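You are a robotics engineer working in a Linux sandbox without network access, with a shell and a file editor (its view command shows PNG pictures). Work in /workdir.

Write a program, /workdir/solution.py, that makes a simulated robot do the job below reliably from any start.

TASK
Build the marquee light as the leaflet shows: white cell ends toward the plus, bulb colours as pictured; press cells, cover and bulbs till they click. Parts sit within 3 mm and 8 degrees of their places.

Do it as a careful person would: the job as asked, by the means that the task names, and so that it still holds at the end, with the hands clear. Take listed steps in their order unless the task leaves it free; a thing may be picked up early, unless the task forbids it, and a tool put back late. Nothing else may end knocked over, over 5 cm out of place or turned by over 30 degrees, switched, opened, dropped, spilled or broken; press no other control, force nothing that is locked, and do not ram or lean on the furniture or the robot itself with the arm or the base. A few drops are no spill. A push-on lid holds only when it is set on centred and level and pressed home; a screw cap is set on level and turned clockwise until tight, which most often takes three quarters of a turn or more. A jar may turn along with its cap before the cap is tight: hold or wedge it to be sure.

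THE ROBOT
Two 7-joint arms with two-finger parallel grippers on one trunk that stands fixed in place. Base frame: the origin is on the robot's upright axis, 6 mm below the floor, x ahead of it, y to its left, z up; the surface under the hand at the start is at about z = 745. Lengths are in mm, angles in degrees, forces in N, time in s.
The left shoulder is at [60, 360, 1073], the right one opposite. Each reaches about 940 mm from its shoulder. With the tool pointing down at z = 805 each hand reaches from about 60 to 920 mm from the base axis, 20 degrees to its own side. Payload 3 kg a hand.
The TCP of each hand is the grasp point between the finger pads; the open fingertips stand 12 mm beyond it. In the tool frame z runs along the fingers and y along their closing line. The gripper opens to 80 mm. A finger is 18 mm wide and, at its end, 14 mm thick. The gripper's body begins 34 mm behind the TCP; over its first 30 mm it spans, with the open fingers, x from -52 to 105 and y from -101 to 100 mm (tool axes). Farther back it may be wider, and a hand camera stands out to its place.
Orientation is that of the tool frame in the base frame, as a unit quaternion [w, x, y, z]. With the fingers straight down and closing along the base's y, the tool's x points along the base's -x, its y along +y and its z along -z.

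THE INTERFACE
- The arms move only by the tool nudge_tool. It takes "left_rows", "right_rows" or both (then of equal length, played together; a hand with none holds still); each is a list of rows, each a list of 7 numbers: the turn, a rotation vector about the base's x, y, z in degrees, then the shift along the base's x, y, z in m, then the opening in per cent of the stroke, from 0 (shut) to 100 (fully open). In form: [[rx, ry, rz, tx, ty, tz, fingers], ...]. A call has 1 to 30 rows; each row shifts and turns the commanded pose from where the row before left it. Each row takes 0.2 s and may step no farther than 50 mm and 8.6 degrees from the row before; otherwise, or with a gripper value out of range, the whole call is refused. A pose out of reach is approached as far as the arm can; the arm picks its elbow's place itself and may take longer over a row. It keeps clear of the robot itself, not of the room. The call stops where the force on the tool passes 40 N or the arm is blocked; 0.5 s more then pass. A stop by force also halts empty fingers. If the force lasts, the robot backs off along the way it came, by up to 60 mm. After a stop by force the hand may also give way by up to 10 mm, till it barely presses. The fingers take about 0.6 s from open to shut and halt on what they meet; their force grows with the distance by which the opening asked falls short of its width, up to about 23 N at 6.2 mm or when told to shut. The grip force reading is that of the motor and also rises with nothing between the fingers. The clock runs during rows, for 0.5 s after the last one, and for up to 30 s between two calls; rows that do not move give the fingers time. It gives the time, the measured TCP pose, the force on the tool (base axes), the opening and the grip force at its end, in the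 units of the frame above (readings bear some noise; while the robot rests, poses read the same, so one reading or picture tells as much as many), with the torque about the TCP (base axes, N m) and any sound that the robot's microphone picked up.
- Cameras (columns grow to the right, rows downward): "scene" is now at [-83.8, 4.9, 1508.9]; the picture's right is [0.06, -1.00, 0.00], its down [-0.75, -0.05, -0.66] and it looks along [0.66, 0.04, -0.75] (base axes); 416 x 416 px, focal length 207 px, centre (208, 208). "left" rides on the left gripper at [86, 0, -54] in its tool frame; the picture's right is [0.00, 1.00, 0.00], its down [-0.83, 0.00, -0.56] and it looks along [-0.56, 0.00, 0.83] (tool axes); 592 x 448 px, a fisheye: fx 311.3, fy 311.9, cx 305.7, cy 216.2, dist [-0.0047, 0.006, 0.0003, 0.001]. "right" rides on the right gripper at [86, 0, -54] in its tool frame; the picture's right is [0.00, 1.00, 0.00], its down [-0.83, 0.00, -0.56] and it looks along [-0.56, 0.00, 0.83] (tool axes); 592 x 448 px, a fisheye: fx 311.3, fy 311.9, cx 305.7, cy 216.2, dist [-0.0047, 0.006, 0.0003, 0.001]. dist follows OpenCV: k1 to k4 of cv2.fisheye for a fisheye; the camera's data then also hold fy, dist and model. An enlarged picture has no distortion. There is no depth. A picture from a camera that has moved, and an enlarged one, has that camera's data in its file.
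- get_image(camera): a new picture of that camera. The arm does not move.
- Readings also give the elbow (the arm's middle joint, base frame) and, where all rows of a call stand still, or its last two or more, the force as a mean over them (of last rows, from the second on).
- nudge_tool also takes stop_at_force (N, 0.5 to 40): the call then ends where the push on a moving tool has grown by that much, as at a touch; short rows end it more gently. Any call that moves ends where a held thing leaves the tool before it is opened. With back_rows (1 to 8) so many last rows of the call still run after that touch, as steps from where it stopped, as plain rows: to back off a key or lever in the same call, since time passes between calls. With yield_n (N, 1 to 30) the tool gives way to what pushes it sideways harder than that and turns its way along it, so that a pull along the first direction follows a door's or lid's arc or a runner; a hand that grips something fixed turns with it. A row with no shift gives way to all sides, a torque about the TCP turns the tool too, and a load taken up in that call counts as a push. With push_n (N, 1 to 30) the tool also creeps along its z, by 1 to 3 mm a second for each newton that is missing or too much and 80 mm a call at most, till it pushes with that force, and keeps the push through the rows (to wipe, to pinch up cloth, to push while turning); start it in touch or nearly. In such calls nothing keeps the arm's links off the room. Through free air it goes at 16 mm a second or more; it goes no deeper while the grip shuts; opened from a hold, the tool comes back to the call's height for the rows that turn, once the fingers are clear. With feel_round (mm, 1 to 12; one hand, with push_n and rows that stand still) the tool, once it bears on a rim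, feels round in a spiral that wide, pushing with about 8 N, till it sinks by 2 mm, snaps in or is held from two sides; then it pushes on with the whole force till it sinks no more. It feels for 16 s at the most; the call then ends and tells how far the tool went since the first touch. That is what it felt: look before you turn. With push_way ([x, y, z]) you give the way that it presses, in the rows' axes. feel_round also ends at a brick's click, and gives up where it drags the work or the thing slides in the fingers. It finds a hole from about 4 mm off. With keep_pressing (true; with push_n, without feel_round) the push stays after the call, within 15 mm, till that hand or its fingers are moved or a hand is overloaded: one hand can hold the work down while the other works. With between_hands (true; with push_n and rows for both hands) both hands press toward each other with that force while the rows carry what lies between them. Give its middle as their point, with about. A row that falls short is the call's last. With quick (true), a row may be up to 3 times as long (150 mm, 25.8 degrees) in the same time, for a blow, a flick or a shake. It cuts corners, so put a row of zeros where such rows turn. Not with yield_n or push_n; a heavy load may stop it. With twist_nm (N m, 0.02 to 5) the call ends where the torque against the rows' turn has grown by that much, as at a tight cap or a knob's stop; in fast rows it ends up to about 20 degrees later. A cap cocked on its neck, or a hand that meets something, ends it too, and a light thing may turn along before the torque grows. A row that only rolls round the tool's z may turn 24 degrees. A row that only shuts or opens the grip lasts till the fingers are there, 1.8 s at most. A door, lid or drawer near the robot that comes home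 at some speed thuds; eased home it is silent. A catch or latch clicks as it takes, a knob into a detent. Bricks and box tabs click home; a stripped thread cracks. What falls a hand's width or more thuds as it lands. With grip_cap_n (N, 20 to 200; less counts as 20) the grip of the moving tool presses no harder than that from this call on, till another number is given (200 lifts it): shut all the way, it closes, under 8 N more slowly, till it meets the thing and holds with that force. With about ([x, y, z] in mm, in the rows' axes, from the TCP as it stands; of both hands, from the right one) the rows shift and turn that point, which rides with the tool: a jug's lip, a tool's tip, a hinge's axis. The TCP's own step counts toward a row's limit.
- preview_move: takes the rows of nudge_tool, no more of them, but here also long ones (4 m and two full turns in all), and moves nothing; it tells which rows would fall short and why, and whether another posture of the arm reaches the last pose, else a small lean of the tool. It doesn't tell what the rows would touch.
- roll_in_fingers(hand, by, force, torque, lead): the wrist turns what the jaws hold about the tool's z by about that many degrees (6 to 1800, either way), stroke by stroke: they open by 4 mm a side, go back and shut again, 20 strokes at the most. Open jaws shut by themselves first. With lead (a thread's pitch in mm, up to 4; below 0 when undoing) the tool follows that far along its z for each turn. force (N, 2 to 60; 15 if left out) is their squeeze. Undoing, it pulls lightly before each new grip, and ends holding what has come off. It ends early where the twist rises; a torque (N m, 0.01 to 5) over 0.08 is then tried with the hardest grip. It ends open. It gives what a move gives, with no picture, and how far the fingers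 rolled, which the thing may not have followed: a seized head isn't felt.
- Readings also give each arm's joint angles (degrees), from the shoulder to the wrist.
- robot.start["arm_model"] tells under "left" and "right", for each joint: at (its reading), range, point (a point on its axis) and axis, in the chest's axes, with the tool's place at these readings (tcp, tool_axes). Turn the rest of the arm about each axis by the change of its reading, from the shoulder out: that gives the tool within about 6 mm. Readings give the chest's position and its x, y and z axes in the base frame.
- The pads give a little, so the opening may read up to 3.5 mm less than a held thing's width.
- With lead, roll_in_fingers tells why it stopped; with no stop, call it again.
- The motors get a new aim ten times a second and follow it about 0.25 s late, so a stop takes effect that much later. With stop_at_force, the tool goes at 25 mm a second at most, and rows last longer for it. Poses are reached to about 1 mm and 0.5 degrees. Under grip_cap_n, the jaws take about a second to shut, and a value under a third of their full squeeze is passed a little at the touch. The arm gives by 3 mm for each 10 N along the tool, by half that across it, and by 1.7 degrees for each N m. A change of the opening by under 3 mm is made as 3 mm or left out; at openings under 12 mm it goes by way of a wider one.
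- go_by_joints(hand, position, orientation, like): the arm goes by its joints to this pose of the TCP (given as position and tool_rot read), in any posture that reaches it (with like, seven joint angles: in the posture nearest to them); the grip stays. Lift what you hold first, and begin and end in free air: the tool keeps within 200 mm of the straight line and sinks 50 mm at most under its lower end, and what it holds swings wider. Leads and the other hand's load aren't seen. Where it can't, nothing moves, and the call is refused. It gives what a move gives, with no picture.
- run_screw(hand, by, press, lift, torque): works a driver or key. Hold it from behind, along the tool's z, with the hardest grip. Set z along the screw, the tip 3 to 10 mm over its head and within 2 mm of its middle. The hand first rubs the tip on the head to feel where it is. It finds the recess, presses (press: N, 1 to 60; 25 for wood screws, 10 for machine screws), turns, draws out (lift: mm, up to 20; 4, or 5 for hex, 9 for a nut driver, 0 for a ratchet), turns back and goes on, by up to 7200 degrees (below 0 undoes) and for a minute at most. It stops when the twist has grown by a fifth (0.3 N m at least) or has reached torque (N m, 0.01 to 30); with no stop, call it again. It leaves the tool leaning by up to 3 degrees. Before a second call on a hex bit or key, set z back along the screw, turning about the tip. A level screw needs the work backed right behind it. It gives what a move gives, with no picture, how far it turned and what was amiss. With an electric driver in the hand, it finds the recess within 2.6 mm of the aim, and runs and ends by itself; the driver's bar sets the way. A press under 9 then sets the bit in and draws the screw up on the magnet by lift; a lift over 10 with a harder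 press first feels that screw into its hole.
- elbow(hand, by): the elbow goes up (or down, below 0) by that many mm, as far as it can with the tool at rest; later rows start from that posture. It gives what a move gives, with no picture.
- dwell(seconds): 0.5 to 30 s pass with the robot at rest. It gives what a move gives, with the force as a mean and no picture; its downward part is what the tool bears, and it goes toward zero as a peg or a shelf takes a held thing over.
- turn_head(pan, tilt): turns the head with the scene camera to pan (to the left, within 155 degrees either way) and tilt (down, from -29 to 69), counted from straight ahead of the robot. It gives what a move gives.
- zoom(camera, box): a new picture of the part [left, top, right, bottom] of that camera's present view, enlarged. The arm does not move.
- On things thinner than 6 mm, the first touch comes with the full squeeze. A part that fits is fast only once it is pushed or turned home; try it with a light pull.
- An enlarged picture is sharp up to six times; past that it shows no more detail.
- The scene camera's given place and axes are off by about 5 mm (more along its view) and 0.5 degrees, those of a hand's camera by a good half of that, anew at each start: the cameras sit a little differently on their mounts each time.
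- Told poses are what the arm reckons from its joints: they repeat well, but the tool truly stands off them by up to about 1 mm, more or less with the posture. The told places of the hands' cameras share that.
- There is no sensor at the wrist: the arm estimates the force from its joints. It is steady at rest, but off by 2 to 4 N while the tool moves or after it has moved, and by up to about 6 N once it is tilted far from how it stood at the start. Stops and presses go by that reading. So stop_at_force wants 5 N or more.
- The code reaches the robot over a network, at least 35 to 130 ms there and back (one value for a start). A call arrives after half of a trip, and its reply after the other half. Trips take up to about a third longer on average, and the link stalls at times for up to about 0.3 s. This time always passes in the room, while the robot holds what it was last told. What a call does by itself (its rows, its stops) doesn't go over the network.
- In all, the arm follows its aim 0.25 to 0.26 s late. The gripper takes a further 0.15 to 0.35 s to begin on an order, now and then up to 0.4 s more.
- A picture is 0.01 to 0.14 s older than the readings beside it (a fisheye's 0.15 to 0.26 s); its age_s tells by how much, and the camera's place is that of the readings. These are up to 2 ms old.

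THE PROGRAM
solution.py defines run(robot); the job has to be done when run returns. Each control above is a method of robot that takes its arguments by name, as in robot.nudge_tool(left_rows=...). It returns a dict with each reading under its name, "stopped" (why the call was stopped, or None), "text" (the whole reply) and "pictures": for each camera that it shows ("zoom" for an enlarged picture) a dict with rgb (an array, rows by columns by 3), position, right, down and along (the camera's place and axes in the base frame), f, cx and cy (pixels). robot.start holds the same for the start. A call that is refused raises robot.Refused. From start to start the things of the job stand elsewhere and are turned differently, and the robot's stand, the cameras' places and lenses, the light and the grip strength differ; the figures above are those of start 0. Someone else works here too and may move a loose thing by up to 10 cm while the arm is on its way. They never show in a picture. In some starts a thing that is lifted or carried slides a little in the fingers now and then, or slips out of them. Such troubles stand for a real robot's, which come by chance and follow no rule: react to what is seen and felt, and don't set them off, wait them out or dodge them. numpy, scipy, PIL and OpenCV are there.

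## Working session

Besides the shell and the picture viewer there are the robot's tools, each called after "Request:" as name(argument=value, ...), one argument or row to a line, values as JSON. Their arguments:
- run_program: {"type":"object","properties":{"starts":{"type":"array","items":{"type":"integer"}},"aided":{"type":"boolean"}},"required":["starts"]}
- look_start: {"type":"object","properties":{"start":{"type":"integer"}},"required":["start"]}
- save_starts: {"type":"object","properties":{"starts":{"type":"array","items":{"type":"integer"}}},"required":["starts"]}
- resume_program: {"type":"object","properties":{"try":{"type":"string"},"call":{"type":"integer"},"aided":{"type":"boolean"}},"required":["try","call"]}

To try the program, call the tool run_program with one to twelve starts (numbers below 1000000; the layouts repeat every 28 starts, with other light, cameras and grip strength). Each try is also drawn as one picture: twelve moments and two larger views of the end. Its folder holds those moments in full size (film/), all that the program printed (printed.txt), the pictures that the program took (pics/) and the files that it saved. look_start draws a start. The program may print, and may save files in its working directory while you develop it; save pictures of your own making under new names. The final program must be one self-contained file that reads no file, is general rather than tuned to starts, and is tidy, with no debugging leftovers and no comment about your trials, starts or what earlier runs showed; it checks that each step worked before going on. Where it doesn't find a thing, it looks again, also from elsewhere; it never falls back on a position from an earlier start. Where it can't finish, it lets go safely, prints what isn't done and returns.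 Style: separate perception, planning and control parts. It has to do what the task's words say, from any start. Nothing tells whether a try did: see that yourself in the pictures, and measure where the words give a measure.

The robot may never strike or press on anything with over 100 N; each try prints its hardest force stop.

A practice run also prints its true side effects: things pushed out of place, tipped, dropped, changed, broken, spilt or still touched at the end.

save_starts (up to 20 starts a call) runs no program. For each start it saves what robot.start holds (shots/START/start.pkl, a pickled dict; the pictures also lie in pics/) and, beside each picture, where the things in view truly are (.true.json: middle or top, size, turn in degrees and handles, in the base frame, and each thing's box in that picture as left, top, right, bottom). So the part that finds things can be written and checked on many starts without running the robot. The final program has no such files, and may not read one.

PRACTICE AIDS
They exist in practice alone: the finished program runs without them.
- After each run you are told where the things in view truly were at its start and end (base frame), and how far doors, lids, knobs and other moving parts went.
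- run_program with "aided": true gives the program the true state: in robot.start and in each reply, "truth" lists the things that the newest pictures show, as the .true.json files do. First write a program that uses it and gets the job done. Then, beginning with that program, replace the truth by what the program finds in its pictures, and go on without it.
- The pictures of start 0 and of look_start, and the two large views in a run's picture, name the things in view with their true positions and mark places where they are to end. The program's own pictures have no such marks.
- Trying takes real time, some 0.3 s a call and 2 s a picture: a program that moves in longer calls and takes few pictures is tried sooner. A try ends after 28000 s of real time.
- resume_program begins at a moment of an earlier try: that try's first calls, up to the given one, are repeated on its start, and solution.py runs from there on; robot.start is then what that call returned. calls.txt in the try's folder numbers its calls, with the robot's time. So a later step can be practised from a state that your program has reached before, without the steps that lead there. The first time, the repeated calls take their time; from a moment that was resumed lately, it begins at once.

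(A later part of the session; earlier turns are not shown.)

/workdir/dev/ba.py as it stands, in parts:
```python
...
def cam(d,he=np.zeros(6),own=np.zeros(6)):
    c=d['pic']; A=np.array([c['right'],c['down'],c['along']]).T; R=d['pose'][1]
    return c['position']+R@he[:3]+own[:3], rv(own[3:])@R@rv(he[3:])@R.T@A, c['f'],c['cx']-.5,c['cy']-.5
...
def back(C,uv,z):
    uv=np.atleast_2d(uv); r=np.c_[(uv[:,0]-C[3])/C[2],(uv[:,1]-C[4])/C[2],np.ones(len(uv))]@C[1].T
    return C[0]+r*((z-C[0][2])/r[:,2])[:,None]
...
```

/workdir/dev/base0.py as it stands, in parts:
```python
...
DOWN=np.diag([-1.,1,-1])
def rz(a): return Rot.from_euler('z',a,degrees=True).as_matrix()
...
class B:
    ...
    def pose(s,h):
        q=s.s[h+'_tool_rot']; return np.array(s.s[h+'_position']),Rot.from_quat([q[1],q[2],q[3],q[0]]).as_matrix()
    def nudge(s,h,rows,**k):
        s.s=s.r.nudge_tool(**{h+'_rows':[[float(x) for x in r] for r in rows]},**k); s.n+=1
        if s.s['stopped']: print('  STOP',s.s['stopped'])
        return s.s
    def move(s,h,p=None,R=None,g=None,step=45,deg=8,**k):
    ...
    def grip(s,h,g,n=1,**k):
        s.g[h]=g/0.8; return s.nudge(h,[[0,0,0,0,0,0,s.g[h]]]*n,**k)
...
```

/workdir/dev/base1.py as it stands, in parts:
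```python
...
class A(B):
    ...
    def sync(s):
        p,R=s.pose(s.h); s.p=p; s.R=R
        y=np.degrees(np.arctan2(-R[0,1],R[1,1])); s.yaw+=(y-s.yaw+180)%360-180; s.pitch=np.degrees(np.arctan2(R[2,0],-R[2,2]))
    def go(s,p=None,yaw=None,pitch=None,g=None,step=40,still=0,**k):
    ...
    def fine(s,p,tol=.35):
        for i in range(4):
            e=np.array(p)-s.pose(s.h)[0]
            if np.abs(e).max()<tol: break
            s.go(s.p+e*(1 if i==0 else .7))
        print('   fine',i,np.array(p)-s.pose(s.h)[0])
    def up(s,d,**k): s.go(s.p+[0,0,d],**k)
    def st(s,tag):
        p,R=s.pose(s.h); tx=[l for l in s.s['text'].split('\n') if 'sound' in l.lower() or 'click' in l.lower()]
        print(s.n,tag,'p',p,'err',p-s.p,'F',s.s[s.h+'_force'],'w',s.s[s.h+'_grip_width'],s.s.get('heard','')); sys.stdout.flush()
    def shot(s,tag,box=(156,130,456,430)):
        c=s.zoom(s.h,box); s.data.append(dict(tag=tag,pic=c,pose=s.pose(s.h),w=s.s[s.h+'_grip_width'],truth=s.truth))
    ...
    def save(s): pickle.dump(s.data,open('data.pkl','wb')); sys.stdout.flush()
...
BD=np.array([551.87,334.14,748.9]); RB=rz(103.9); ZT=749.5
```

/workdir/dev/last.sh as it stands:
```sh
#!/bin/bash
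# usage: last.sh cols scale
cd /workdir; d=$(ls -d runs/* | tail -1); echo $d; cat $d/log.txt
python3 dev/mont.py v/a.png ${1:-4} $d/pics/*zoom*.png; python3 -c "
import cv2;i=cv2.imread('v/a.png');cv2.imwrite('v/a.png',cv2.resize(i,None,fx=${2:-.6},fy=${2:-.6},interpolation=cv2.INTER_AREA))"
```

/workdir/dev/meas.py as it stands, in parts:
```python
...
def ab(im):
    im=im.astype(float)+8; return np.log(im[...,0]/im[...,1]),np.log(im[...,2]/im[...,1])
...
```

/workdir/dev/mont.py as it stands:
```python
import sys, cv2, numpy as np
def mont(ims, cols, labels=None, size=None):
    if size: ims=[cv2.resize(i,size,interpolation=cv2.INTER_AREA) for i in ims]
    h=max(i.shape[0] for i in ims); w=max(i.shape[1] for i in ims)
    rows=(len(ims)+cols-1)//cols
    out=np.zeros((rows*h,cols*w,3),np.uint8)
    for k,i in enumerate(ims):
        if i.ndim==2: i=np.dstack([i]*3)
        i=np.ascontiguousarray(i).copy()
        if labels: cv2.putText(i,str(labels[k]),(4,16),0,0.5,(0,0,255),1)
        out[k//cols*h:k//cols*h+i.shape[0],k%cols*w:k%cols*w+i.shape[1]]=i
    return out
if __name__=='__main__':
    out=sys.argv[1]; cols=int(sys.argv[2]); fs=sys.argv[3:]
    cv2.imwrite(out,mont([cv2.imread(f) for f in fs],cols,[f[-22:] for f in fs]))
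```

View /workdir/v/a.png

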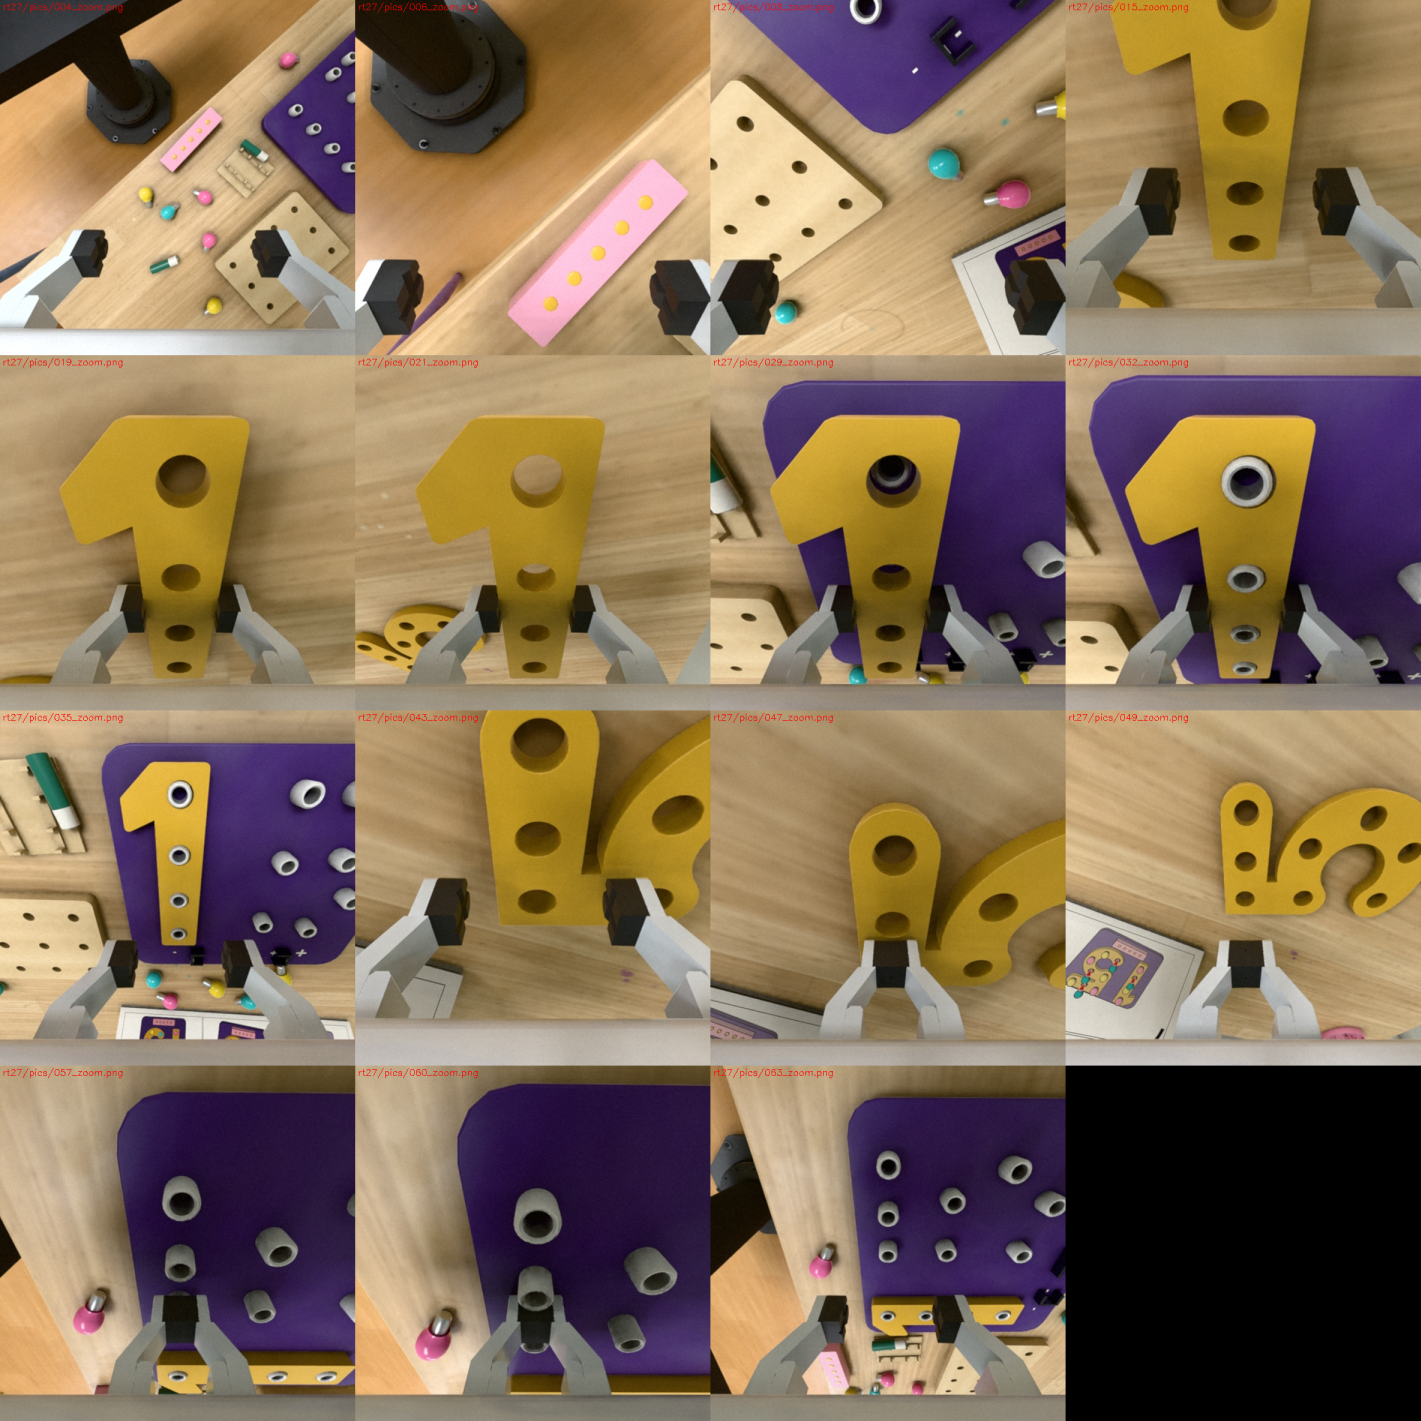

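```bash
cd /workdir/dev && cp ../runs/012_start27/data.pkl data27b.pkl && cp ../runs/010_start27/data.pkl data27c.pkl && python3 - <<'E'
from meas import *
E=pickle.load(open('data27b.pkl','rb')); d=E[0]; C=cam(d,HE); im=d['pic']['rgb']
a,b=ab(im); m=np.zeros(a.shape,bool); m[415:465,240:310]=True
g=m&(a<-.3); w=m&(b>-.15)&(im[...,1]>150)
for k in (g,w,g|w):
    v,u=np.nonzero(k); P=back(C,np.c_[u,v],757)[:,:2]; print(P.mean(0))
e=np.linalg.svd(P-P.mean(0))[2][0]; t=(P-P.mean(0))@e; print(np.degrees(np.arctan2(e[1],e[0])),t.min(),t.max(),P.mean(0)+e*(t.min()+t.max())/2)
E
```

```text
[603.05 -84.75]
[605.29 -66.81]
[604.21 -75.75]
-97.11269900782494 -25.145968284597156 25.631343885479275 [604.18 -75.99]
```

```bash
cd /workdir && cat > dev/e9.py <<'E'
def run(robot):
    sys.stdout=open('log.txt','w')
    a=A(robot); a.move('right',[450,-500,1000],DOWN)
    p=np.array([604.2,-76,ZT+14]); y=-97.1
    a.go(p+[0,0,90],y,0,g=34); a.go(p+[0,0,20]); a.fine(p+[0,0,20]); a.shot('cell',(206,150,406,350)); a.up(-20,step=10,stop_at_force=8); a.st('down'); a.grip('left',0); a.st('shut')
    a.up(70); a.shot('lift',(206,150,406,350))
    p=BD+RB@[28.9,-90.2,14.6+16]; y=-76.1
    a.go(p+[0,0,50],y); a.go(p+[0,0,14])
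    for dx,dy in ((-3,0),(3,0),(-2,0),(2,0),(-1,0),(1,0),(0,0),(0,2)):
        q=p+RB@[dx,dy,14]; a.fine(q,.5)
        if dx==0 and dy==0: a.shot('over',(206,150,406,350))
        a.up(-17,step=2,stop_at_force=5); print(dx,dy,'left',(a.pose('left')[0]-p)@RB,a.s.get('heard'),a.s['left_force'])
        if a.s.get('heard'): break
        a.go(q)
    else:
        a.fine(p+[0,0,14],.5); a.up(-17,step=2,stop_at_force=5)
    for i in range(12):
        a.up(-1.5); a.st('press')
        if a.s['left_force'][2]>28 or a.s.get('heard'): break
    a.shot('in',(206,150,406,350)); a.sync()
    a.up(5); a.grip('left',24); a.up(60); a.shot('free',(206,100,406,300))
    p=np.array([441.4,70.9,ZT+17]); y=106.7-180
    a.go(p+[0,0,90],y,0,g=46); a.go(p+[0,0,20]); a.fine(p+[0,0,20]); a.shot('cover',(106,16,506,416)); a.up(-20,step=10,stop_at_force=8); a.st('down'); a.grip('left',0); a.st('shut')
    a.up(70); a.shot('lift',(106,16,506,416))
    p=BD+RB@[0,-90.2,17.6+16]; y=-76.1
    a.go(p+[0,0,50],y); a.go(p+[0,0,18])
    for dx,dy in ((-3,0),(3,0),(0,3),(0,-3),(-2,0),(2,0),(0,2),(0,-2),(-1,0),(1,0),(0,1),(0,-1),(0,0)):
        q=p+RB@[dx,dy,18]; a.fine(q,.5)
        if dx==0 and dy==0: a.shot('over',(106,16,506,416))
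        a.up(-21,step=2,stop_at_force=5); print(dx,dy,'left',(a.pose('left')[0]-p)@RB,a.s.get('heard'),a.s['left_force'])
        if a.s.get('heard'): break
        a.go(q)
    else:
        a.fine(p+[0,0,18],.5); a.up(-21,step=2,stop_at_force=5)
    for i in range(12):
        a.up(-1.5); a.st('press')
        if a.s['left_force'][2]>28 or a.s.get('heard'): break
    a.shot('in',(106,16,506,416))
    a.up(5); a.grip('left',40); a.up(60); a.shot('free',(106,16,506,416))
    a.go(a.p,0,0); a.shot('side',(156,30,456,330))
    a.save()
E
sed -i "s/print('  STOP',s.s\['stopped'\])/print('  STOP',s.s['stopped'][:20])/" dev/base0.py
cat dev/base0.py dev/base1.py dev/e9.py > solution.py
```

```text
(no output)
```

Request:
run_program(
  starts=[27],
  aided=true,
)

```text
start 27: the program ran to its end; ended at 155 s after 158 calls; force stops 0; side effects: none; picture: runs/013_start27/film.png
truly, at the start (base frame, mm): marquee board middle [552.0, 334.0, 765.0], turned 104.0 degrees; gold numeral one middle [444.0, 792.0, 756.0], turned 91.0 degrees; gold numeral five middle [625.0, 662.0, 756.0], turned -142.0 degrees; pink globe bulb middle [533.0, 40.0, 759.0], turned -150.0 degrees; yellow globe bulb middle [729.0, 358.0, 759.0], turned -66.0 degrees; teal globe bulb middle [823.0, 37.0, 759.0], turned -26.0 degrees; pink globe bulb middle [608.0, 9.0, 759.0], turned -80.0 degrees; yellow globe bulb middle [488.0, -44.0, 759.0], turned -52.0 degrees; teal globe bulb middle [528.0, -20.0, 759.0], turned 133.0 degrees; pink globe bulb middle [406.0, 288.0, 759.0], turned 77.0 degrees; yellow globe bulb middle [709.0, -41.0, 759.0], turned -69.0 degrees; teal globe bulb middle [735.0, 269.0, 759.0], turned 47.0 degrees; pink globe bulb middle [784.0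, 299.0, 759.0], turned -54.0 degrees; yellow globe bulb middle [678.0, 441.0, 759.0], turned -148.0 degrees; teal globe bulb middle [757.0, 424.0, 759.0], turned -35.0 degrees; light cell middle [510.0, 156.0, 761.0], turned 24.0 degrees
truly, at the end (base frame, mm): marquee board middle [552.0, 335.0, 765.0], turned 104.0 degrees; gold numeral one middle [444.0, 792.0, 756.0], turned 91.0 degrees; gold numeral five middle [625.0, 662.0, 756.0], turned -142.0 degrees; pink globe bulb middle [534.0, 39.0, 759.0], turned -117.0 degrees; yellow globe bulb middle [729.0, 358.0, 759.0], turned -66.0 degrees; teal globe bulb middle [823.0, 37.0, 759.0], turned -26.0 degrees; pink globe bulb middle [608.0, 9.0, 759.0], turned -80.0 degrees; yellow globe bulb middle [488.0, -44.0, 759.0], turned -52.0 degrees; teal globe bulb middle [528.0, -20.0, 759.0], turned 133.0 degrees; pink globe bulb middle [406.0, 288.0, 759.0], turned 77.0 degrees; yellow globe bulb middle [709.0, -41.0, 759.0], turned -69.0 degrees; teal globe bulb middle [735.0, 269.0, 759.0], turned 47.0 degrees; pink globe bulb middle [784.0, 299.0, 759.0], turned -54.0 degrees; yellow globe bulb middle [678.0, 441.0, 759.0], turned -148.0 degrees; teal globe bulb middle [757.0, 424.0, 759.0], turned -35.0 degrees; light cell middle [510.0, 156.0, 761.0], turned 24.0 degrees
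```

```bash
cd /workdir && dev/last.sh 4 .65 | grep -v -e STOP -e fine
```

```text
runs/013_start27
9 down p [604.3 -76.4 764. ] err [ 0.33  0.29 -0.54] F [-1.9, -2.3, 2.7] w 33.6 
10 shut p [604.3 -76.4 764.1] err [ 0.33  0.29 -0.44] F [-1.9, -2.3, 2.6] w 13.0 
-3 0 left [-3.65 -0.35 10.1 ] None [-1.0, 0.2, -0.7]
3 0 left [ 2.92 -0.43 10.2 ] None [-1.3, -0.7, 3.0]
-2 0 left [-2.27 -0.17  9.7 ] None [-0.4, 0.0, 2.1]
2 0 left [ 1.93 -0.7  10.  ] None [-1.3, -1.2, 0.9]
-1 0 left [-1.42 -0.07  9.7 ] None [-1.4, -0.9, 2.1]
1 0 left [ 0.71 -0.19 10.1 ] None [0.7, -0.2, 2.1]
0 0 left [ 0.25 -0.39 10.  ] None [-0.9, -0.2, 0.6]
0 2 left [0.54 2.43 9.9 ] None [-0.7, -0.3, 2.5]
61 press p [632.3 384.2 789.4] err [-0.2  0.   1.5] F [-2.3, 0.8, 3.8] w 13.0 
62 press p [632.4 384.2 789.4] err [-0.1  0.   3. ] F [-4.2, 0.6, 8.8] w 13.0 
63 press p [632.4 384.2 789.4] err [-0.1  0.   4.5] F [-5.4, 0.8, 10.8] w 13.0 
64 press p [632.4 384.3 789. ] err [-0.1  0.1  5.6] F [-6.7, 0.8, 14.5] w 13.0 
65 press p [632.5 384.3 788. ] err [0.  0.1 6.1] F [-8.1, 0.3, 16.9] w 13.0 
66 press p [632.5 384.4 787.1] err [0.  0.2 6.7] F [-7.0, 0.3, 15.3] w 13.0 
67 press p [632.4 384.4 786.6] err [-0.1  0.2  7.7] F [-8.7, 0.2, 19.5] w 13.0 
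68 press p [632.4 384.3 784.2] err [-0.1  0.1  6.8] F [-7.5, 0.0, 16.9] w 13.0 
69 press p [632.4 384.2 782. ] err [-0.1  0.   6.1] F [-6.5, 0.1, 15.0] w 13.0 snap
82 down p [441.   70.9 766.7] err [ 0.2   0.44 -5.8 ] F [0.0, -1.2, 2.8] w 45.9 
83 shut p [441.   70.9 766.7] err [ 0.2   0.44 -5.8 ] F [0.2, -1.3, 3.0] w 28.5 
-3 0 left [-3.01 -0.46 10.5 ] None [-0.8, -2.6, 1.2]
3 0 left [ 2.94 -1.42 11.1 ] None [0.6, -2.2, 0.5]
0 3 left [-0.61  2.14 11.1 ] None [-2.3, -0.5, 2.4]
0 -3 left [-0.67 -2.69 11.  ] None [-1.8, 0.5, 2.2]
-2 0 left [-1.77 -0.05 11.8 ] None [-0.9, -0.1, 1.0]
2 0 left [ 2.35 -0.04 13.4 ] None [-0.5, -2.3, 0.9]
0 2 left [-0.54  2.02 13.8 ] None [-0.7, -0.6, 2.5]
0 -2 left [ 0.08 -2.15 13.6 ] None [-1.0, -2.4, 2.0]
-1 0 left [-1.24 -0.39 13.1 ] None [0.0, -2.2, 1.6]
1 0 left [ 1.09 -0.96 13.4 ] None [-0.5, -1.6, 1.3]
0 1 left [ 0.07  0.32 13.1 ] None [0.5, -1.4, 1.5]
0 -1 left [ 0.05 -1.43 13.3 ] None [-1.8, -2.0, 1.5]
0 0 left [-0.15 -0.14 12.7 ] None [-1.9, -1.3, 2.1]
140 press p [639.9 355.9 795.2] err [0.2 0.5 1.5] F [-0.5, -0.8, 3.1] w 28.3 
141 press p [640.  355.8 794.9] err [0.3 0.4 2.7] F [-3.0, -1.4, 7.2] w 28.3 
142 press p [639.9 355.9 794.7] err [0.2 0.5 4. ] F [-1.2, -0.7, 7.7] w 28.3 
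143 press p [640.  355.5 793. ] err [0.3 0.1 3.8] F [0.0, -1.2, 7.5] w 28.5 
144 press p [640.4 354.8 791.2] err [ 0.7 -0.6  3.5] F [0.3, -0.8, 7.3] w 28.5 
145 press p [640.4 354.8 791.2] err [ 0.7 -0.6  5. ] F [-0.7, -2.1, 10.5] w 28.5 
146 press p [640.4 354.8 791.2] err [ 0.7 -0.6  6.5] F [-1.8, -2.2, 13.0] w 28.5 
147 press p [640.4 354.8 791.2] err [ 0.7 -0.6  8. ] F [-3.7, -2.2, 17.2] w 28.5 
148 press p [640.4 354.9 791.2] err [ 0.7 -0.5  9.5] F [-4.6, -2.1, 19.4] w 28.5 
149 press p [640.4 354.9 791.1] err [ 0.7 -0.5 10.9] F [-6.6, -2.0, 23.5] w 28.5 
150 press p [640.4 354.9 791.1] err [ 0.7 -0.5 12.4] F [-7.8, -2.0, 26.1] w 28.5 
151 press p [640.4 354.9 791.1] err [ 0.7 -0.5 13.9] F [-9.6, -2.0, 30.1] w 28.5 
```

View /workdir/v/a.png

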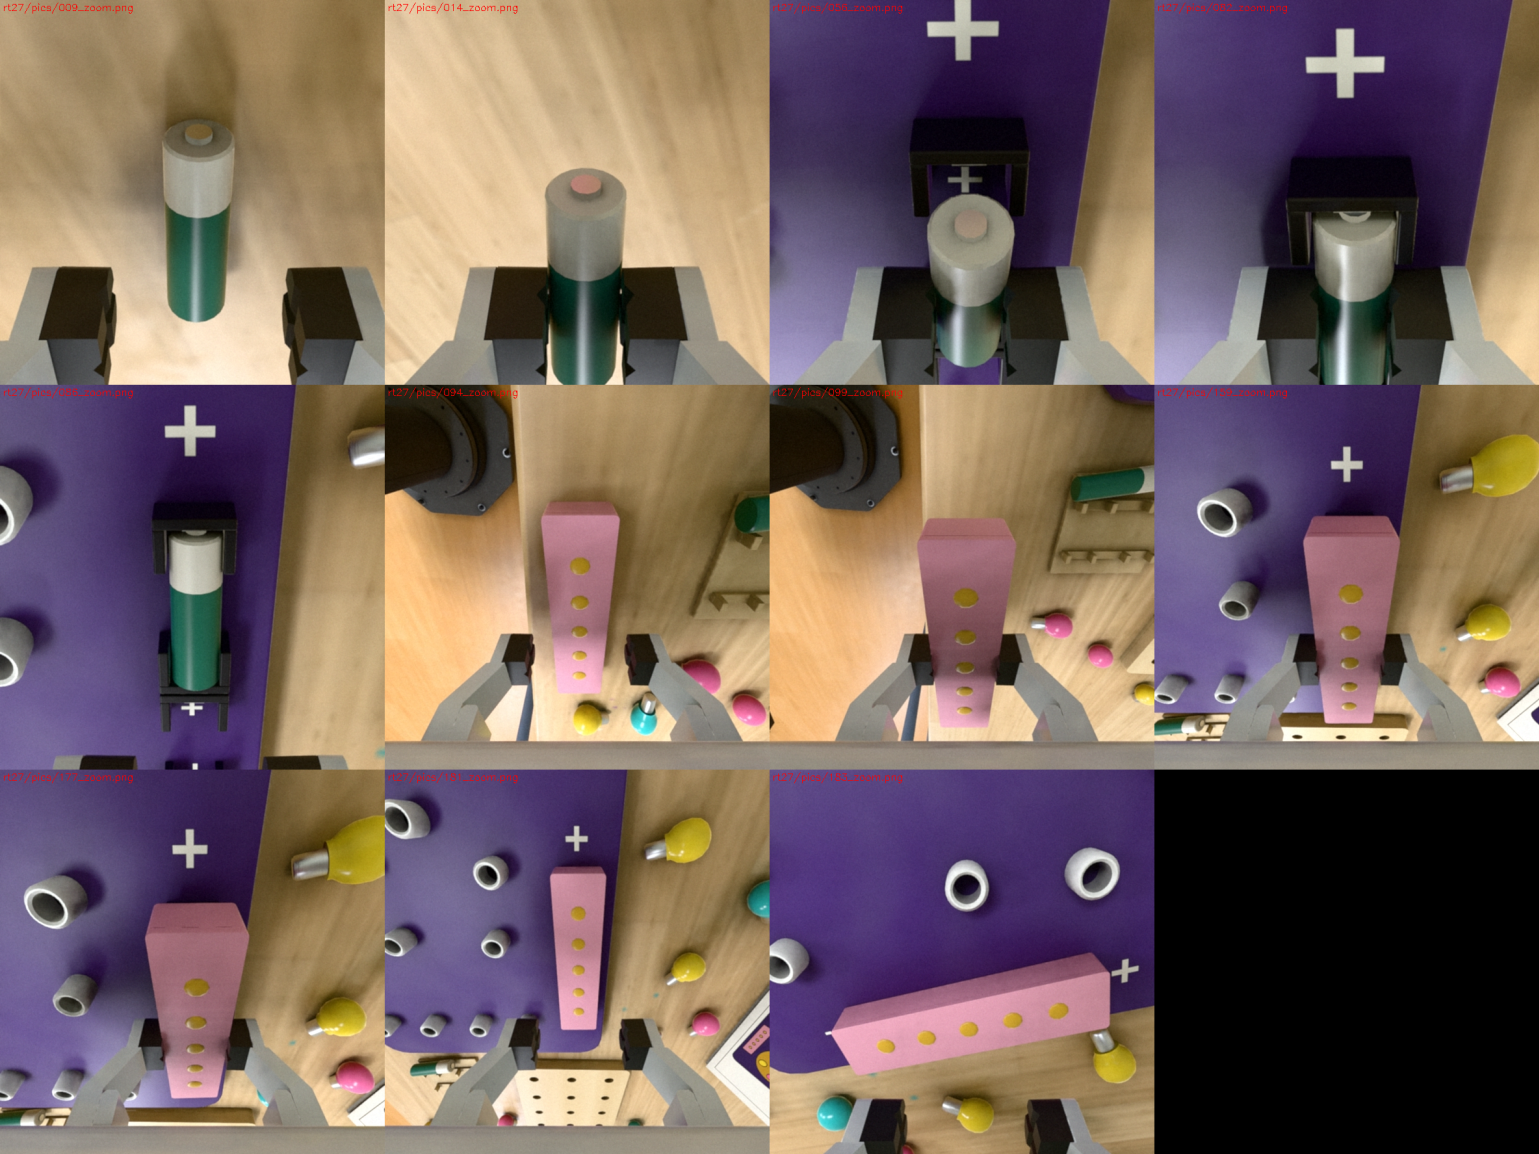

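```bash
cd /workdir && cp runs/013_start27/data.pkl dev/data27d.pkl && python3 -c "
import pickle;s=pickle.load(open('shots/27/start.pkl','rb'));print(s['arm_model']);print({k:type(v).__name__ for k,v in s['pictures']['scene'].items()})"
cat > dev/e10.py <<'E'
def run(robot):
    sys.stdout=open('log.txt','w')
    a=A(robot); a.move('right',[380,-630,1000],DOWN); log=[]
    def go(*k,**kw):
        j0=a.s['left_joint angles']; s0=(a.p,a.yaw,a.pitch); t=a.s['t']; a.go(*k,**kw); log.append((s0,j0,(np.array(k[0],float),k[1],k[2]),a.s['left_joint angles'],a.pose('left'),a.s['t']-t,a.s['stopped']))
        if np.linalg.norm(a.pose('left')[0]-a.p)>3: print('short',k,[l for l in a.s['text'].split('\n') if not l.startswith(('left_','right','chest','head','t:'))]); a.sync()
    for r,az in ((420,-10),(560,-30),(700,-30),(840,-40)):
        u=rz(az)@[1,0,0]; P=np.array([60,360,0])+u*r; N=np.array([60,360,0])+u*min(r,700)+[0,0,920]
        for dy,pt in ((0,50),(-50,50),(-90,50),(-130,50),(-180,45),(-180,-24),(-90,-24),(-40,-24),(0,-24)):
            if r>600 and (dy,pt) in((0,50),(-50,50)) or r>800 and (dy,pt) in((-90,50),(-180,-24),(-90,-24)): continue
            go(N,az+dy,0); go(P+[0,0,865],az+dy,pt); go(P+[0,0,825],az+dy,pt); go(P+[0,0,865],az+dy,pt); go(N,az+dy,0)
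            j=a.s['left_joint angles']
            if abs(j[2])>15:
                t=a.s['t']; w=time.time()
                try:
                    a.s=robot.go_by_joints(hand='left',position=a.s['left_position'],orientation=a.s['left_tool_rot'],like=[az,j[1],0,j[3],0,j[5],dy]); a.sync()
                    print('reset',j,a.s['left_joint angles'],a.s['t']-t,time.time()-w)
                except robot.Refused as e: print(e)
    r=robot.preview_move(left_rows=[[0,0,0,.4,0,0,100],[0,0,90,-.4,0,0,100]]); print({k:v for k,v in r.items() if k!='truth'})
    pickle.dump(log,open('data.pkl','wb')); sys.stdout.flush()
E
cat dev/base0.py dev/base1.py dev/e10.py > solution.py
```

```text
{'left': {'at': [2.09, -38.75, -0.1, 151.37, -0.09, 67.42, 2.0], 'range': [[-164.0, 164.0], [-99.0, 99.0], [-164.0, 164.0], [6.0, 174.0], [-164.0, 164.0], [-33.0, 179.0], [-209.0, 119.0]], 'point': [[60.0, 360.0, 0.0], [60.0, 360.0, 0.0], [-137.6, 367.2, 246.5], [-73.3, 365.0, 298.1], [312.6, 351.4, 226.6], [312.6, 351.4, 226.6], [400.5, 348.3, 119.5]], 'axis': [[0.0, 0.0, -1.0], [0.0365, 0.9993, 0.0], [0.6255, -0.0228, -0.7799], [0.0351, 0.9994, -0.0011], [-0.9225, 0.0328, 0.3846], [0.0357, 0.9994, 0.0003], [0.0007, -0.0004, 1.0]], 'slides': [False, False, False, False, False, False, False], 'tcp': [400.4, 348.3, 19.5], 'tool_axes': [[-1.0, 0.0007, 0.0007], [0.0007, 1.0, 0.0004], [-0.0007, 0.0004, -1.0]]}, 'right': {'at': [23.21, 5.65, 5.23, 121.79, -0.63, 52.56, 28.83], 'range': [[-164.0, 164.0], [-99.0, 99.0], [-164.0, 164.0], [6.0, 174.0], [-164.0, 164.0], [-33.0, 179.0], [-209.0, 119.0]], 'point': [[60.0, -360.0, 0.0], [60.0, -360.0, 0.0], [88.6, -347.7, 314.5], [160.8, -308.6, 306.4], [472.4, -138.3, 138.6], [472.4, -138.3, 138.6], [549.5, -95.9, 31.6]], 'axis': [[0.0, 0.0, 1.0], [-0.3941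, 0.9191, 0.0], [0.0905, 0.0388, 0.9951], [-0.4758, 0.8795, 0.009], [0.696, 0.3827, -0.6076], [-0.4817, 0.8763, 0.0003], [0.0003, 0.0004, -1.0]], 'slides': [False, False, False, False, False, False, False], 'tcp': [549.6, -95.8, -68.4], 'tool_axes': [[-1.0, 0.0006, -0.0003], [0.0006, 1.0, 0.0004], [0.0003, 0.0004, -1.0]]}}
{'position': 'ndarray', 'right': 'ndarray', 'down': 'ndarray', 'along': 'ndarray', 'f': 'float', 'cx': 'float', 'cy': 'float', 'age_s': 'float', 'rgb': 'ndarray'}
```

Request:
run_program(
  starts=[27],
  aided=true,
)

```text
start 27: the program ran to its end; ended at 240 s after 164 calls; force stops 0; side effects: none; picture: runs/014_start27/film.png
truly, at the start (base frame, mm): marquee board middle [552.0, 334.0, 765.0], turned 104.0 degrees; gold numeral one middle [444.0, 792.0, 756.0], turned 91.0 degrees; gold numeral five middle [625.0, 662.0, 756.0], turned -142.0 degrees; pink globe bulb middle [533.0, 40.0, 759.0], turned -150.0 degrees; yellow globe bulb middle [729.0, 358.0, 759.0], turned -66.0 degrees; teal globe bulb middle [823.0, 37.0, 759.0], turned -26.0 degrees; pink globe bulb middle [608.0, 9.0, 759.0], turned -80.0 degrees; yellow globe bulb middle [488.0, -44.0, 759.0], turned -52.0 degrees; teal globe bulb middle [528.0, -20.0, 759.0], turned 133.0 degrees; pink globe bulb middle [406.0, 288.0, 759.0], turned 77.0 degrees; yellow globe bulb middle [709.0, -41.0, 759.0], turned -69.0 degrees; teal globe bulb middle [735.0, 269.0, 759.0], turned 47.0 degrees; pink globe bulb middle [784.0, 299.0, 759.0], turned -54.0 degrees; yellow globe bulb middle [678.0, 441.0, 759.0], turned -148.0 degrees; teal globe bulb middle [757.0, 424.0, 759.0], turned -35.0 degrees; light cell middle [510.0, 156.0, 761.0], turned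 24.0 degrees
truly, at the end (base frame, mm): marquee board middle [552.0, 334.0, 765.0], turned 104.0 degrees; gold numeral one middle [444.0, 792.0, 756.0], turned 91.0 degrees; gold numeral five middle [625.0, 662.0, 756.0], turned -142.0 degrees; pink globe bulb middle [533.0, 40.0, 759.0], turned -150.0 degrees; yellow globe bulb middle [729.0, 358.0, 759.0], turned -66.0 degrees; teal globe bulb middle [823.0, 37.0, 759.0], turned -26.0 degrees; pink globe bulb middle [608.0, 9.0, 759.0], turned -80.0 degrees; yellow globe bulb middle [488.0, -44.0, 759.0], turned -52.0 degrees; teal globe bulb middle [528.0, -20.0, 759.0], turned 133.0 degrees; pink globe bulb middle [406.0, 288.0, 759.0], turned 77.0 degrees; yellow globe bulb middle [709.0, -41.0, 759.0], turned -69.0 degrees; teal globe bulb middle [735.0, 269.0, 759.0], turned 47.0 degrees; pink globe bulb middle [784.0, 299.0, 759.0], turned -54.0 degrees; yellow globe bulb middle [678.0, 441.0, 759.0], turned -148.0 degrees; teal globe bulb middle [757.0, 424.0, 759.0], turned -35.0 degrees; light cell middle [510.0, 156.0, 761.0], turned 24.0 degrees
```

```bash
cd /workdir && d=$(ls -d runs/* | tail -1); cat $d/log.txt | cut -c1-700; cp $d/data.pkl dev/kin27.pkl; python3 - <<'E'
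import pickle,numpy as np
L=pickle.load(open('dev/kin27.pkl','rb'))
for i in range(0,len(L),5):
    p,y,t=L[i+2][2]; print(int(np.hypot(p[0]-60,p[1]-360)),y,t,*[np.round(L[i+k][3]).astype(int).tolist() for k in (0,2)],np.round(L[i+4][3]).astype(int)[[2,4]],round(L[i+1][5],1))
E
```

```text
reset [89.5, -40.8, -83.2, 147.9, -54.2, 53.0, -142.0] [15.1, -6.7, -5.3, 152.2, -1.1, 34.2, -179.6] 3.1000000000000014 1.4878733158111572
reset [14.8, 14.2, 15.4, 124.7, -5.7, 41.6, -45.9] [0.9, 15.8, 29.5, 124.5, -11.5, 42.3, -41.8] 1.2000000000000028 0.7371907234191895
reset [-4.8, 17.1, 35.4, 124.2, -14.5, 42.6, -79.7] [-2.0, 16.5, 32.5, 124.3, -13.1, 42.4, -80.5] 0.9000000000000057 0.48383593559265137
reset [-4.9, 16.9, 35.5, 124.4, -14.7, 42.6, -120.0] [-2.1, 16.3, 32.6, 124.5, -13.3, 42.3, -120.8] 0.8999999999999915 0.5184931755065918
reset [-37.6, 39.2, 71.6, 121.6, -47.0, 54.7, -149.2] [-2.1, 16.3, 32.4, 124.5, -12.5, 42.2, -171.9] 1.9000000000000057 0.9404301643371582
reset [-2.8, 16.6, 33.2, 124.5, -13.8, 42.2, -170.3] [-0.2, 16.2, 30.7, 124.5, -12.6, 42.1, -171.2] 0.7999999999999972 0.38515472412109375
reset [10.6, 14.6, 19.5, 124.8, -7.2, 41.5, -85.1] [2.0, 15.5, 28.2, 124.7, -10.7, 41.9, -82.7] 1.0999999999999943 0.5239048004150391
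reset [7.9, 14.9, 22.3, 124.8, -8.7, 41.4, -33.9] [0.2, 15.9, 30.1, 124.8, -12.0, 41.6, -31.7] 1.0 0.5173873901367188
reset [3.5, 15.6, 26.8, 124.3, -10.5, 42.2, 7.2] [0.9, 16.0, 29.4, 124.4, -11.7, 42.2, 8.1] 0.8000000000000114 0.40464043617248535
reset [0.9, 42.2, 37.1, 88.5, -28.1, 59.1, -74.6] [3.5, 40.9, 33.4, 88.7, -25.0, 58.2, -76.2] 0.9000000000000057 0.48563623428344727
reset [0.7, 42.2, 37.2, 88.5, -28.1, 58.8, -114.5] [4.7, 40.3, 31.7, 88.9, -23.6, 57.4, -116.9] 1.0 0.5134768486022949
reset [-0.9, 43.0, 39.4, 88.4, -30.0, 59.8, -163.5] [9.4, 38.7, 25.7, 88.9, -18.7, 57.1, -169.4] 1.1000000000000227 0.6147336959838867
reset [8.7, 38.6, 26.3, 89.5, -19.4, 56.5, -169.4] [8.8, 38.7, 26.3, 89.4, -19.4, 56.6, -169.4] 0.8000000000000114 0.3711376190185547
reset [22.9, 37.7, 21.2, 89.4, -15.8, 55.6, -120.9] [8.5, 43.4, 40.3, 88.5, -31.1, 59.5, -112.7] 1.3000000000000114 0.6998789310455322
reset [3.5, 47.0, 47.9, 87.8, -38.0, 62.2, -159.9] [5.0, 46.0, 45.7, 87.8, -36.0, 61.6, -160.9] 0.8000000000000114 0.5386321544647217
reset [22.8, 37.6, 21.3, 89.3, -15.5, 55.9, -30.9] [4.6, 46.3, 46.4, 87.9, -36.7, 61.8, -19.9] 1.5 0.7456996440887451
reset [8.4, 43.4, 40.2, 88.6, -31.0, 59.5, 17.2] [8.5, 43.4, 40.3, 88.4, -30.9, 59.7, 17.1] 0.8000000000000114 0.38977503776550293
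{'stopped': None, 'text': 'left hand would fall short: row 1, 2 (row 1: the arm is stretched; short by 268.0 mm and 0.0 degrees; another posture of the arm reaches the last pose)', 'left hand would fall short': 'row 1, 2 (row 1: the arm is stretched; short by 268.0 mm and 0.0 degrees; another posture of the arm reaches the last pose)', 'pictures': {}}
420 -10 50 [6, -7, 4, 152, 0, 35, 0] [7, 32, 3, 114, -1, 84, 1] [4 1] 2.0
420 -60 50 [10, -7, 0, 152, 0, 34, -50] [17, 27, 4, 124, -31, 75, -17] [1 1] 2.2
420 -100 50 [11, -6, -1, 152, 0, 35, -90] [17, 19, 8, 140, -62, 61, -23] [0 0] 2.0
420 -140 50 [13, -6, -3, 152, 0, 34, -130] [7, 12, 13, 152, -106, 46, -22] [-1  0] 2.0
420 -190 45 [15, -7, -5, 152, -1, 34, -179] [93, -58, -110, 157, -155, 42, -80] [-83 -54] 4.2
420 -190 -24 [15, -6, -5, 152, -1, 35, -179] [15, 17, -4, 135, 2, 52, -181] [-4  0] 1.4
420 -100 -24 [8, -7, 2, 152, 0, 35, -90] [8, 11, -2, 147, 49, 33, -138] [1 0] 1.4
420 -50 -24 [6, -7, 4, 152, 1, 34, -40] [14, 11, 1, 150, 93, 13, -125] [3 1] 1.7
420 -10 -24 [4, -7, 6, 152, 1, 34, -1] [6, 14, 5, 164, 4, -22, -3] [-2 -1] 1.4
560 -30 50 [22, 14, 8, 125, -3, 42, 2] [26, 54, 6, 73, -4, 103, 2] [ 8 -3] 2.0
560 -80 50 [16, 14, 14, 125, -6, 42, -46] [36, 45, 6, 91, -33, 88, -24] [15 -6] 2.1
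560 -120 50 [-4, 17, 35, 124, -14, 43, -80] [26, 35, 18, 113, -65, 70, -33] [ 35 -14] 2.0
560 -160 50 [-8, 18, 38, 124, -16, 43, -119] [22, 26, 16, 129, -102, 46, -35] [ 36 -15] 2.0
560 -210 45 [-8, 18, 38, 124, -16, 43, -170] [-39, 51, 60, 131, -146, 30, -75] [ 72 -47] 2.9
560 -210 -24 [-2, 16, 32, 124, -13, 42, -171] [6, 39, 27, 103, -18, 67, -168] [ 33 -14] 1.5
560 -120 -24 [11, 15, 19, 124, -7, 42, -85] [-2, 30, 28, 123, 19, 35, -113] [20 -7] 1.6
560 -70 -24 [9, 15, 21, 125, -8, 42, -34] [-8, 30, 36, 135, 12, 4, -60] [22 -9] 1.4
560 -30 -24 [6, 15, 24, 124, -9, 42, 7] [28, 26, -4, 137, -31, -7, 27] [ 27 -10] 1.6
700 -120 50 [1, 42, 37, 88, -29, 59, -74] [30, 55, 16, 77, -64, 78, -47] [ 37 -28] 2.0
700 -160 50 [-1, 43, 40, 88, -30, 60, -114] [26, 42, 11, 101, -92, 44, -52] [ 37 -28] 2.0
700 -210 45 [-1, 43, 40, 88, -30, 60, -164] [56, 53, -39, 109, -43, -31, -118] [ 39 -30] 2.5
700 -210 -24 [9, 38, 26, 90, -19, 56, -169] [20, 66, 22, 50, -19, 91, -173] [ 26 -19] 1.6
700 -120 -24 [21, 36, 12, 90, -8, 55, -85] [7, 49, 22, 88, 9, 49, -104] [12 -9] 1.4
700 -70 -24 [28, 36, 2, 90, -2, 55, -39] [13, 42, 17, 104, 16, 19, -60] [ 3 -2] 2.2
700 -30 -24 [33, 36, -4, 90, 3, 55, -1] [33, 40, -2, 109, 7, 8, -5] [-5  4] 1.4
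840 -170 50 [24, 38, 20, 90, -15, 56, -122] [51, 66, -10, 60, -57, 39, -80] [ 21 -16] 2.2
840 -220 45 [4, 47, 48, 88, -38, 62, -160] [22, 67, 20, 68, -72, 6, -128] [ 48 -38] 2.0
840 -80 -24 [22, 38, 22, 89, -16, 56, -31] [24, 70, 27, 54, -10, 42, -44] [ 21 -16] 1.5
840 -40 -24 [9, 43, 39, 88, -30, 59, 16] [21, 68, 31, 61, -42, 35, 19] [ 40 -31] 1.6
```

```bash
cd /workdir/dev && cat > kin.py <<'E'
import pickle,numpy as np
from scipy.spatial.transform import Rotation as Rot
np.set_printoptions(precision=0,suppress=True,linewidth=160)
M=pickle.load(open('../shots/27/start.pkl','rb'))['arm_model']['left']
at=np.array(M['at']); PT=np.array(M['point'])+[0,0,1073]; AX=np.array(M['axis']); TCP=np.array(M['tcp'])+[0,0,1073]; TA=np.array(M['tool_axes']).T
DOWN=np.diag([-1.,1,-1])
def tr(y,p): return Rot.from_euler('ZY',[y,p],degrees=True).as_matrix()@DOWN
def fk(q):
    R=np.eye(3); t=np.zeros(3); P=[];A=[]
    for k in range(7):
        p=R@PT[k]+t; P.append(p); A.append(R@AX[k]); R=R@Rot.from_rotvec(AX[k]*(q[k]-at[k]),degrees=True).as_matrix(); t=p-R@PT[k]
    return R@TCP+t,R@TA,np.array(P),np.array(A)
def track(q,a,b,w=np.ones(7),n=12):
    q=np.array(q,float)
    for u in list(np.linspace(0,1,n))+[1,1]:
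        p,R,P,A=fk(q); e=np.r_[a[0]+(b[0]-a[0])*u-p,300*Rot.from_matrix(tr(a[1]+(b[1]-a[1])*u,a[2]+(b[2]-a[2])*u)@R.T).as_rotvec()]
        J=np.c_[np.cross(A,p-P),300*A].T*w
        q+=w*np.degrees(J.T@np.linalg.solve(J@J.T+100*np.eye(6),e))
    return q
L=pickle.load(open('kin27.pkl','rb')); E=[]
for i,(a,j0,b,j1,pose,t,st) in enumerate(L):
    q=track(j0,a,b); d=np.linalg.norm(fk(q)[2]-fk(j1)[2],axis=1)[[3,4]]; E.append(d)
    if i%5==1 or d[1]>25: print(i,b[1:],q-j1,d,np.linalg.norm(fk(j1)[0]-pose[0]).round(1))
print(np.median(E,0))
E
python3 kin.py
```

```text
1 (-10, 50) [ 0.  0.  0. -0. -0.  0. -0.] [1. 1.] 0.7
6 (-60, 50) [-0. -0.  0. -0. -0.  0. -0.] [0. 1.] 0.6
11 (-100, 50) [-0.  0.  0. -0.  0.  0.  0.] [0. 0.] 0.6
16 (-140, 50) [-1. -0.  1.  0. -0.  0. -0.] [0. 0.] 0.6
21 (-190, 45) [-78.  74. 102.  10. 148. -92. -98.] [334. 131.] 0.4
26 (-190, -24) [ 0. -0. -0.  0. -0. -1. -0.] [1. 2.] 0.4
31 (-100, -24) [-0. -0.  0.  0. -0.  0.  0.] [0. 1.] 0.9
36 (-50, -24) [-0. -0. -0. -0. -1.  0.  0.] [0. 1.] 0.6
41 (-10, -24) [ 1.  0. -1. -0. -1.  0.  0.] [1. 1.] 0.7
46 (-30, 50) [ 0.  0. -0. -0.  0.  0. -0.] [1. 1.] 0.5
51 (-80, 50) [ 0.  0. -0. -0.  0.  0. -0.] [1. 1.] 0.9
56 (-120, 50) [-0.  0.  0.  0. -0.  0.  0.] [1. 1.] 0.8
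61 (-160, 50) [ 0. -0. -0. -0.  0. -0. -0.] [0. 1.] 0.6
66 (-210, 45) [ 118.   -3. -118.    9.  106.  -72.  -53.] [354.  79.] 0.8
71 (-210, -24) [ 0. -0. -0.  0.  0. -0. -0.] [1. 1.] 0.8
76 (-120, -24) [ 0. -0. -0.  0. -0. -0.  0.] [1. 2.] 0.1
81 (-70, -24) [ 2. -1. -1. -0.  4.  0. -3.] [6. 5.] 0.6
86 (-30, -24) [ 0.  0. -0. -0. -1. -0.  1.] [1. 1.] 0.4
91 (-120, 50) [-1. -0.  1.  0. -1.  0. -0.] [2. 2.] 0.8
96 (-160, 50) [-0.  0.  0. -0.  0.  1. -0.] [1. 2.] 0.9
101 (-210, 45) [ 6.  4. -8. -1. -4. -4.  8.] [25. 13.] 1.0
106 (-210, -24) [ 0.  0. -0. -0.  0.  0.  0.] [1. 1.] 0.4
111 (-120, -24) [ 0. -0. -0.  0.  0.  0.  0.] [1. 1.] 0.3
116 (-70, -24) [-0. -0.  0.  0.  1. -0. -1.] [1. 1.] 0.8
121 (-30, -24) [-1. -0.  1.  0. -2. -0.  1.] [3. 2.] 0.9
126 (-170, 50) [ 0. -0. -0.  1.  0. -0. -0.] [2. 2.] 0.5
131 (-220, 45) [-1.  0.  1.  0. -0.  0. -0.] [2. 1.] 0.6
136 (-80, -24) [-0. -0.  0.  1. -0. -1.  0.] [2. 3.] 0.8
141 (-40, -24) [-0.  0.  1. -0. -1.  0.  1.] [2. 1.] 1.0
[1. 1.]
```

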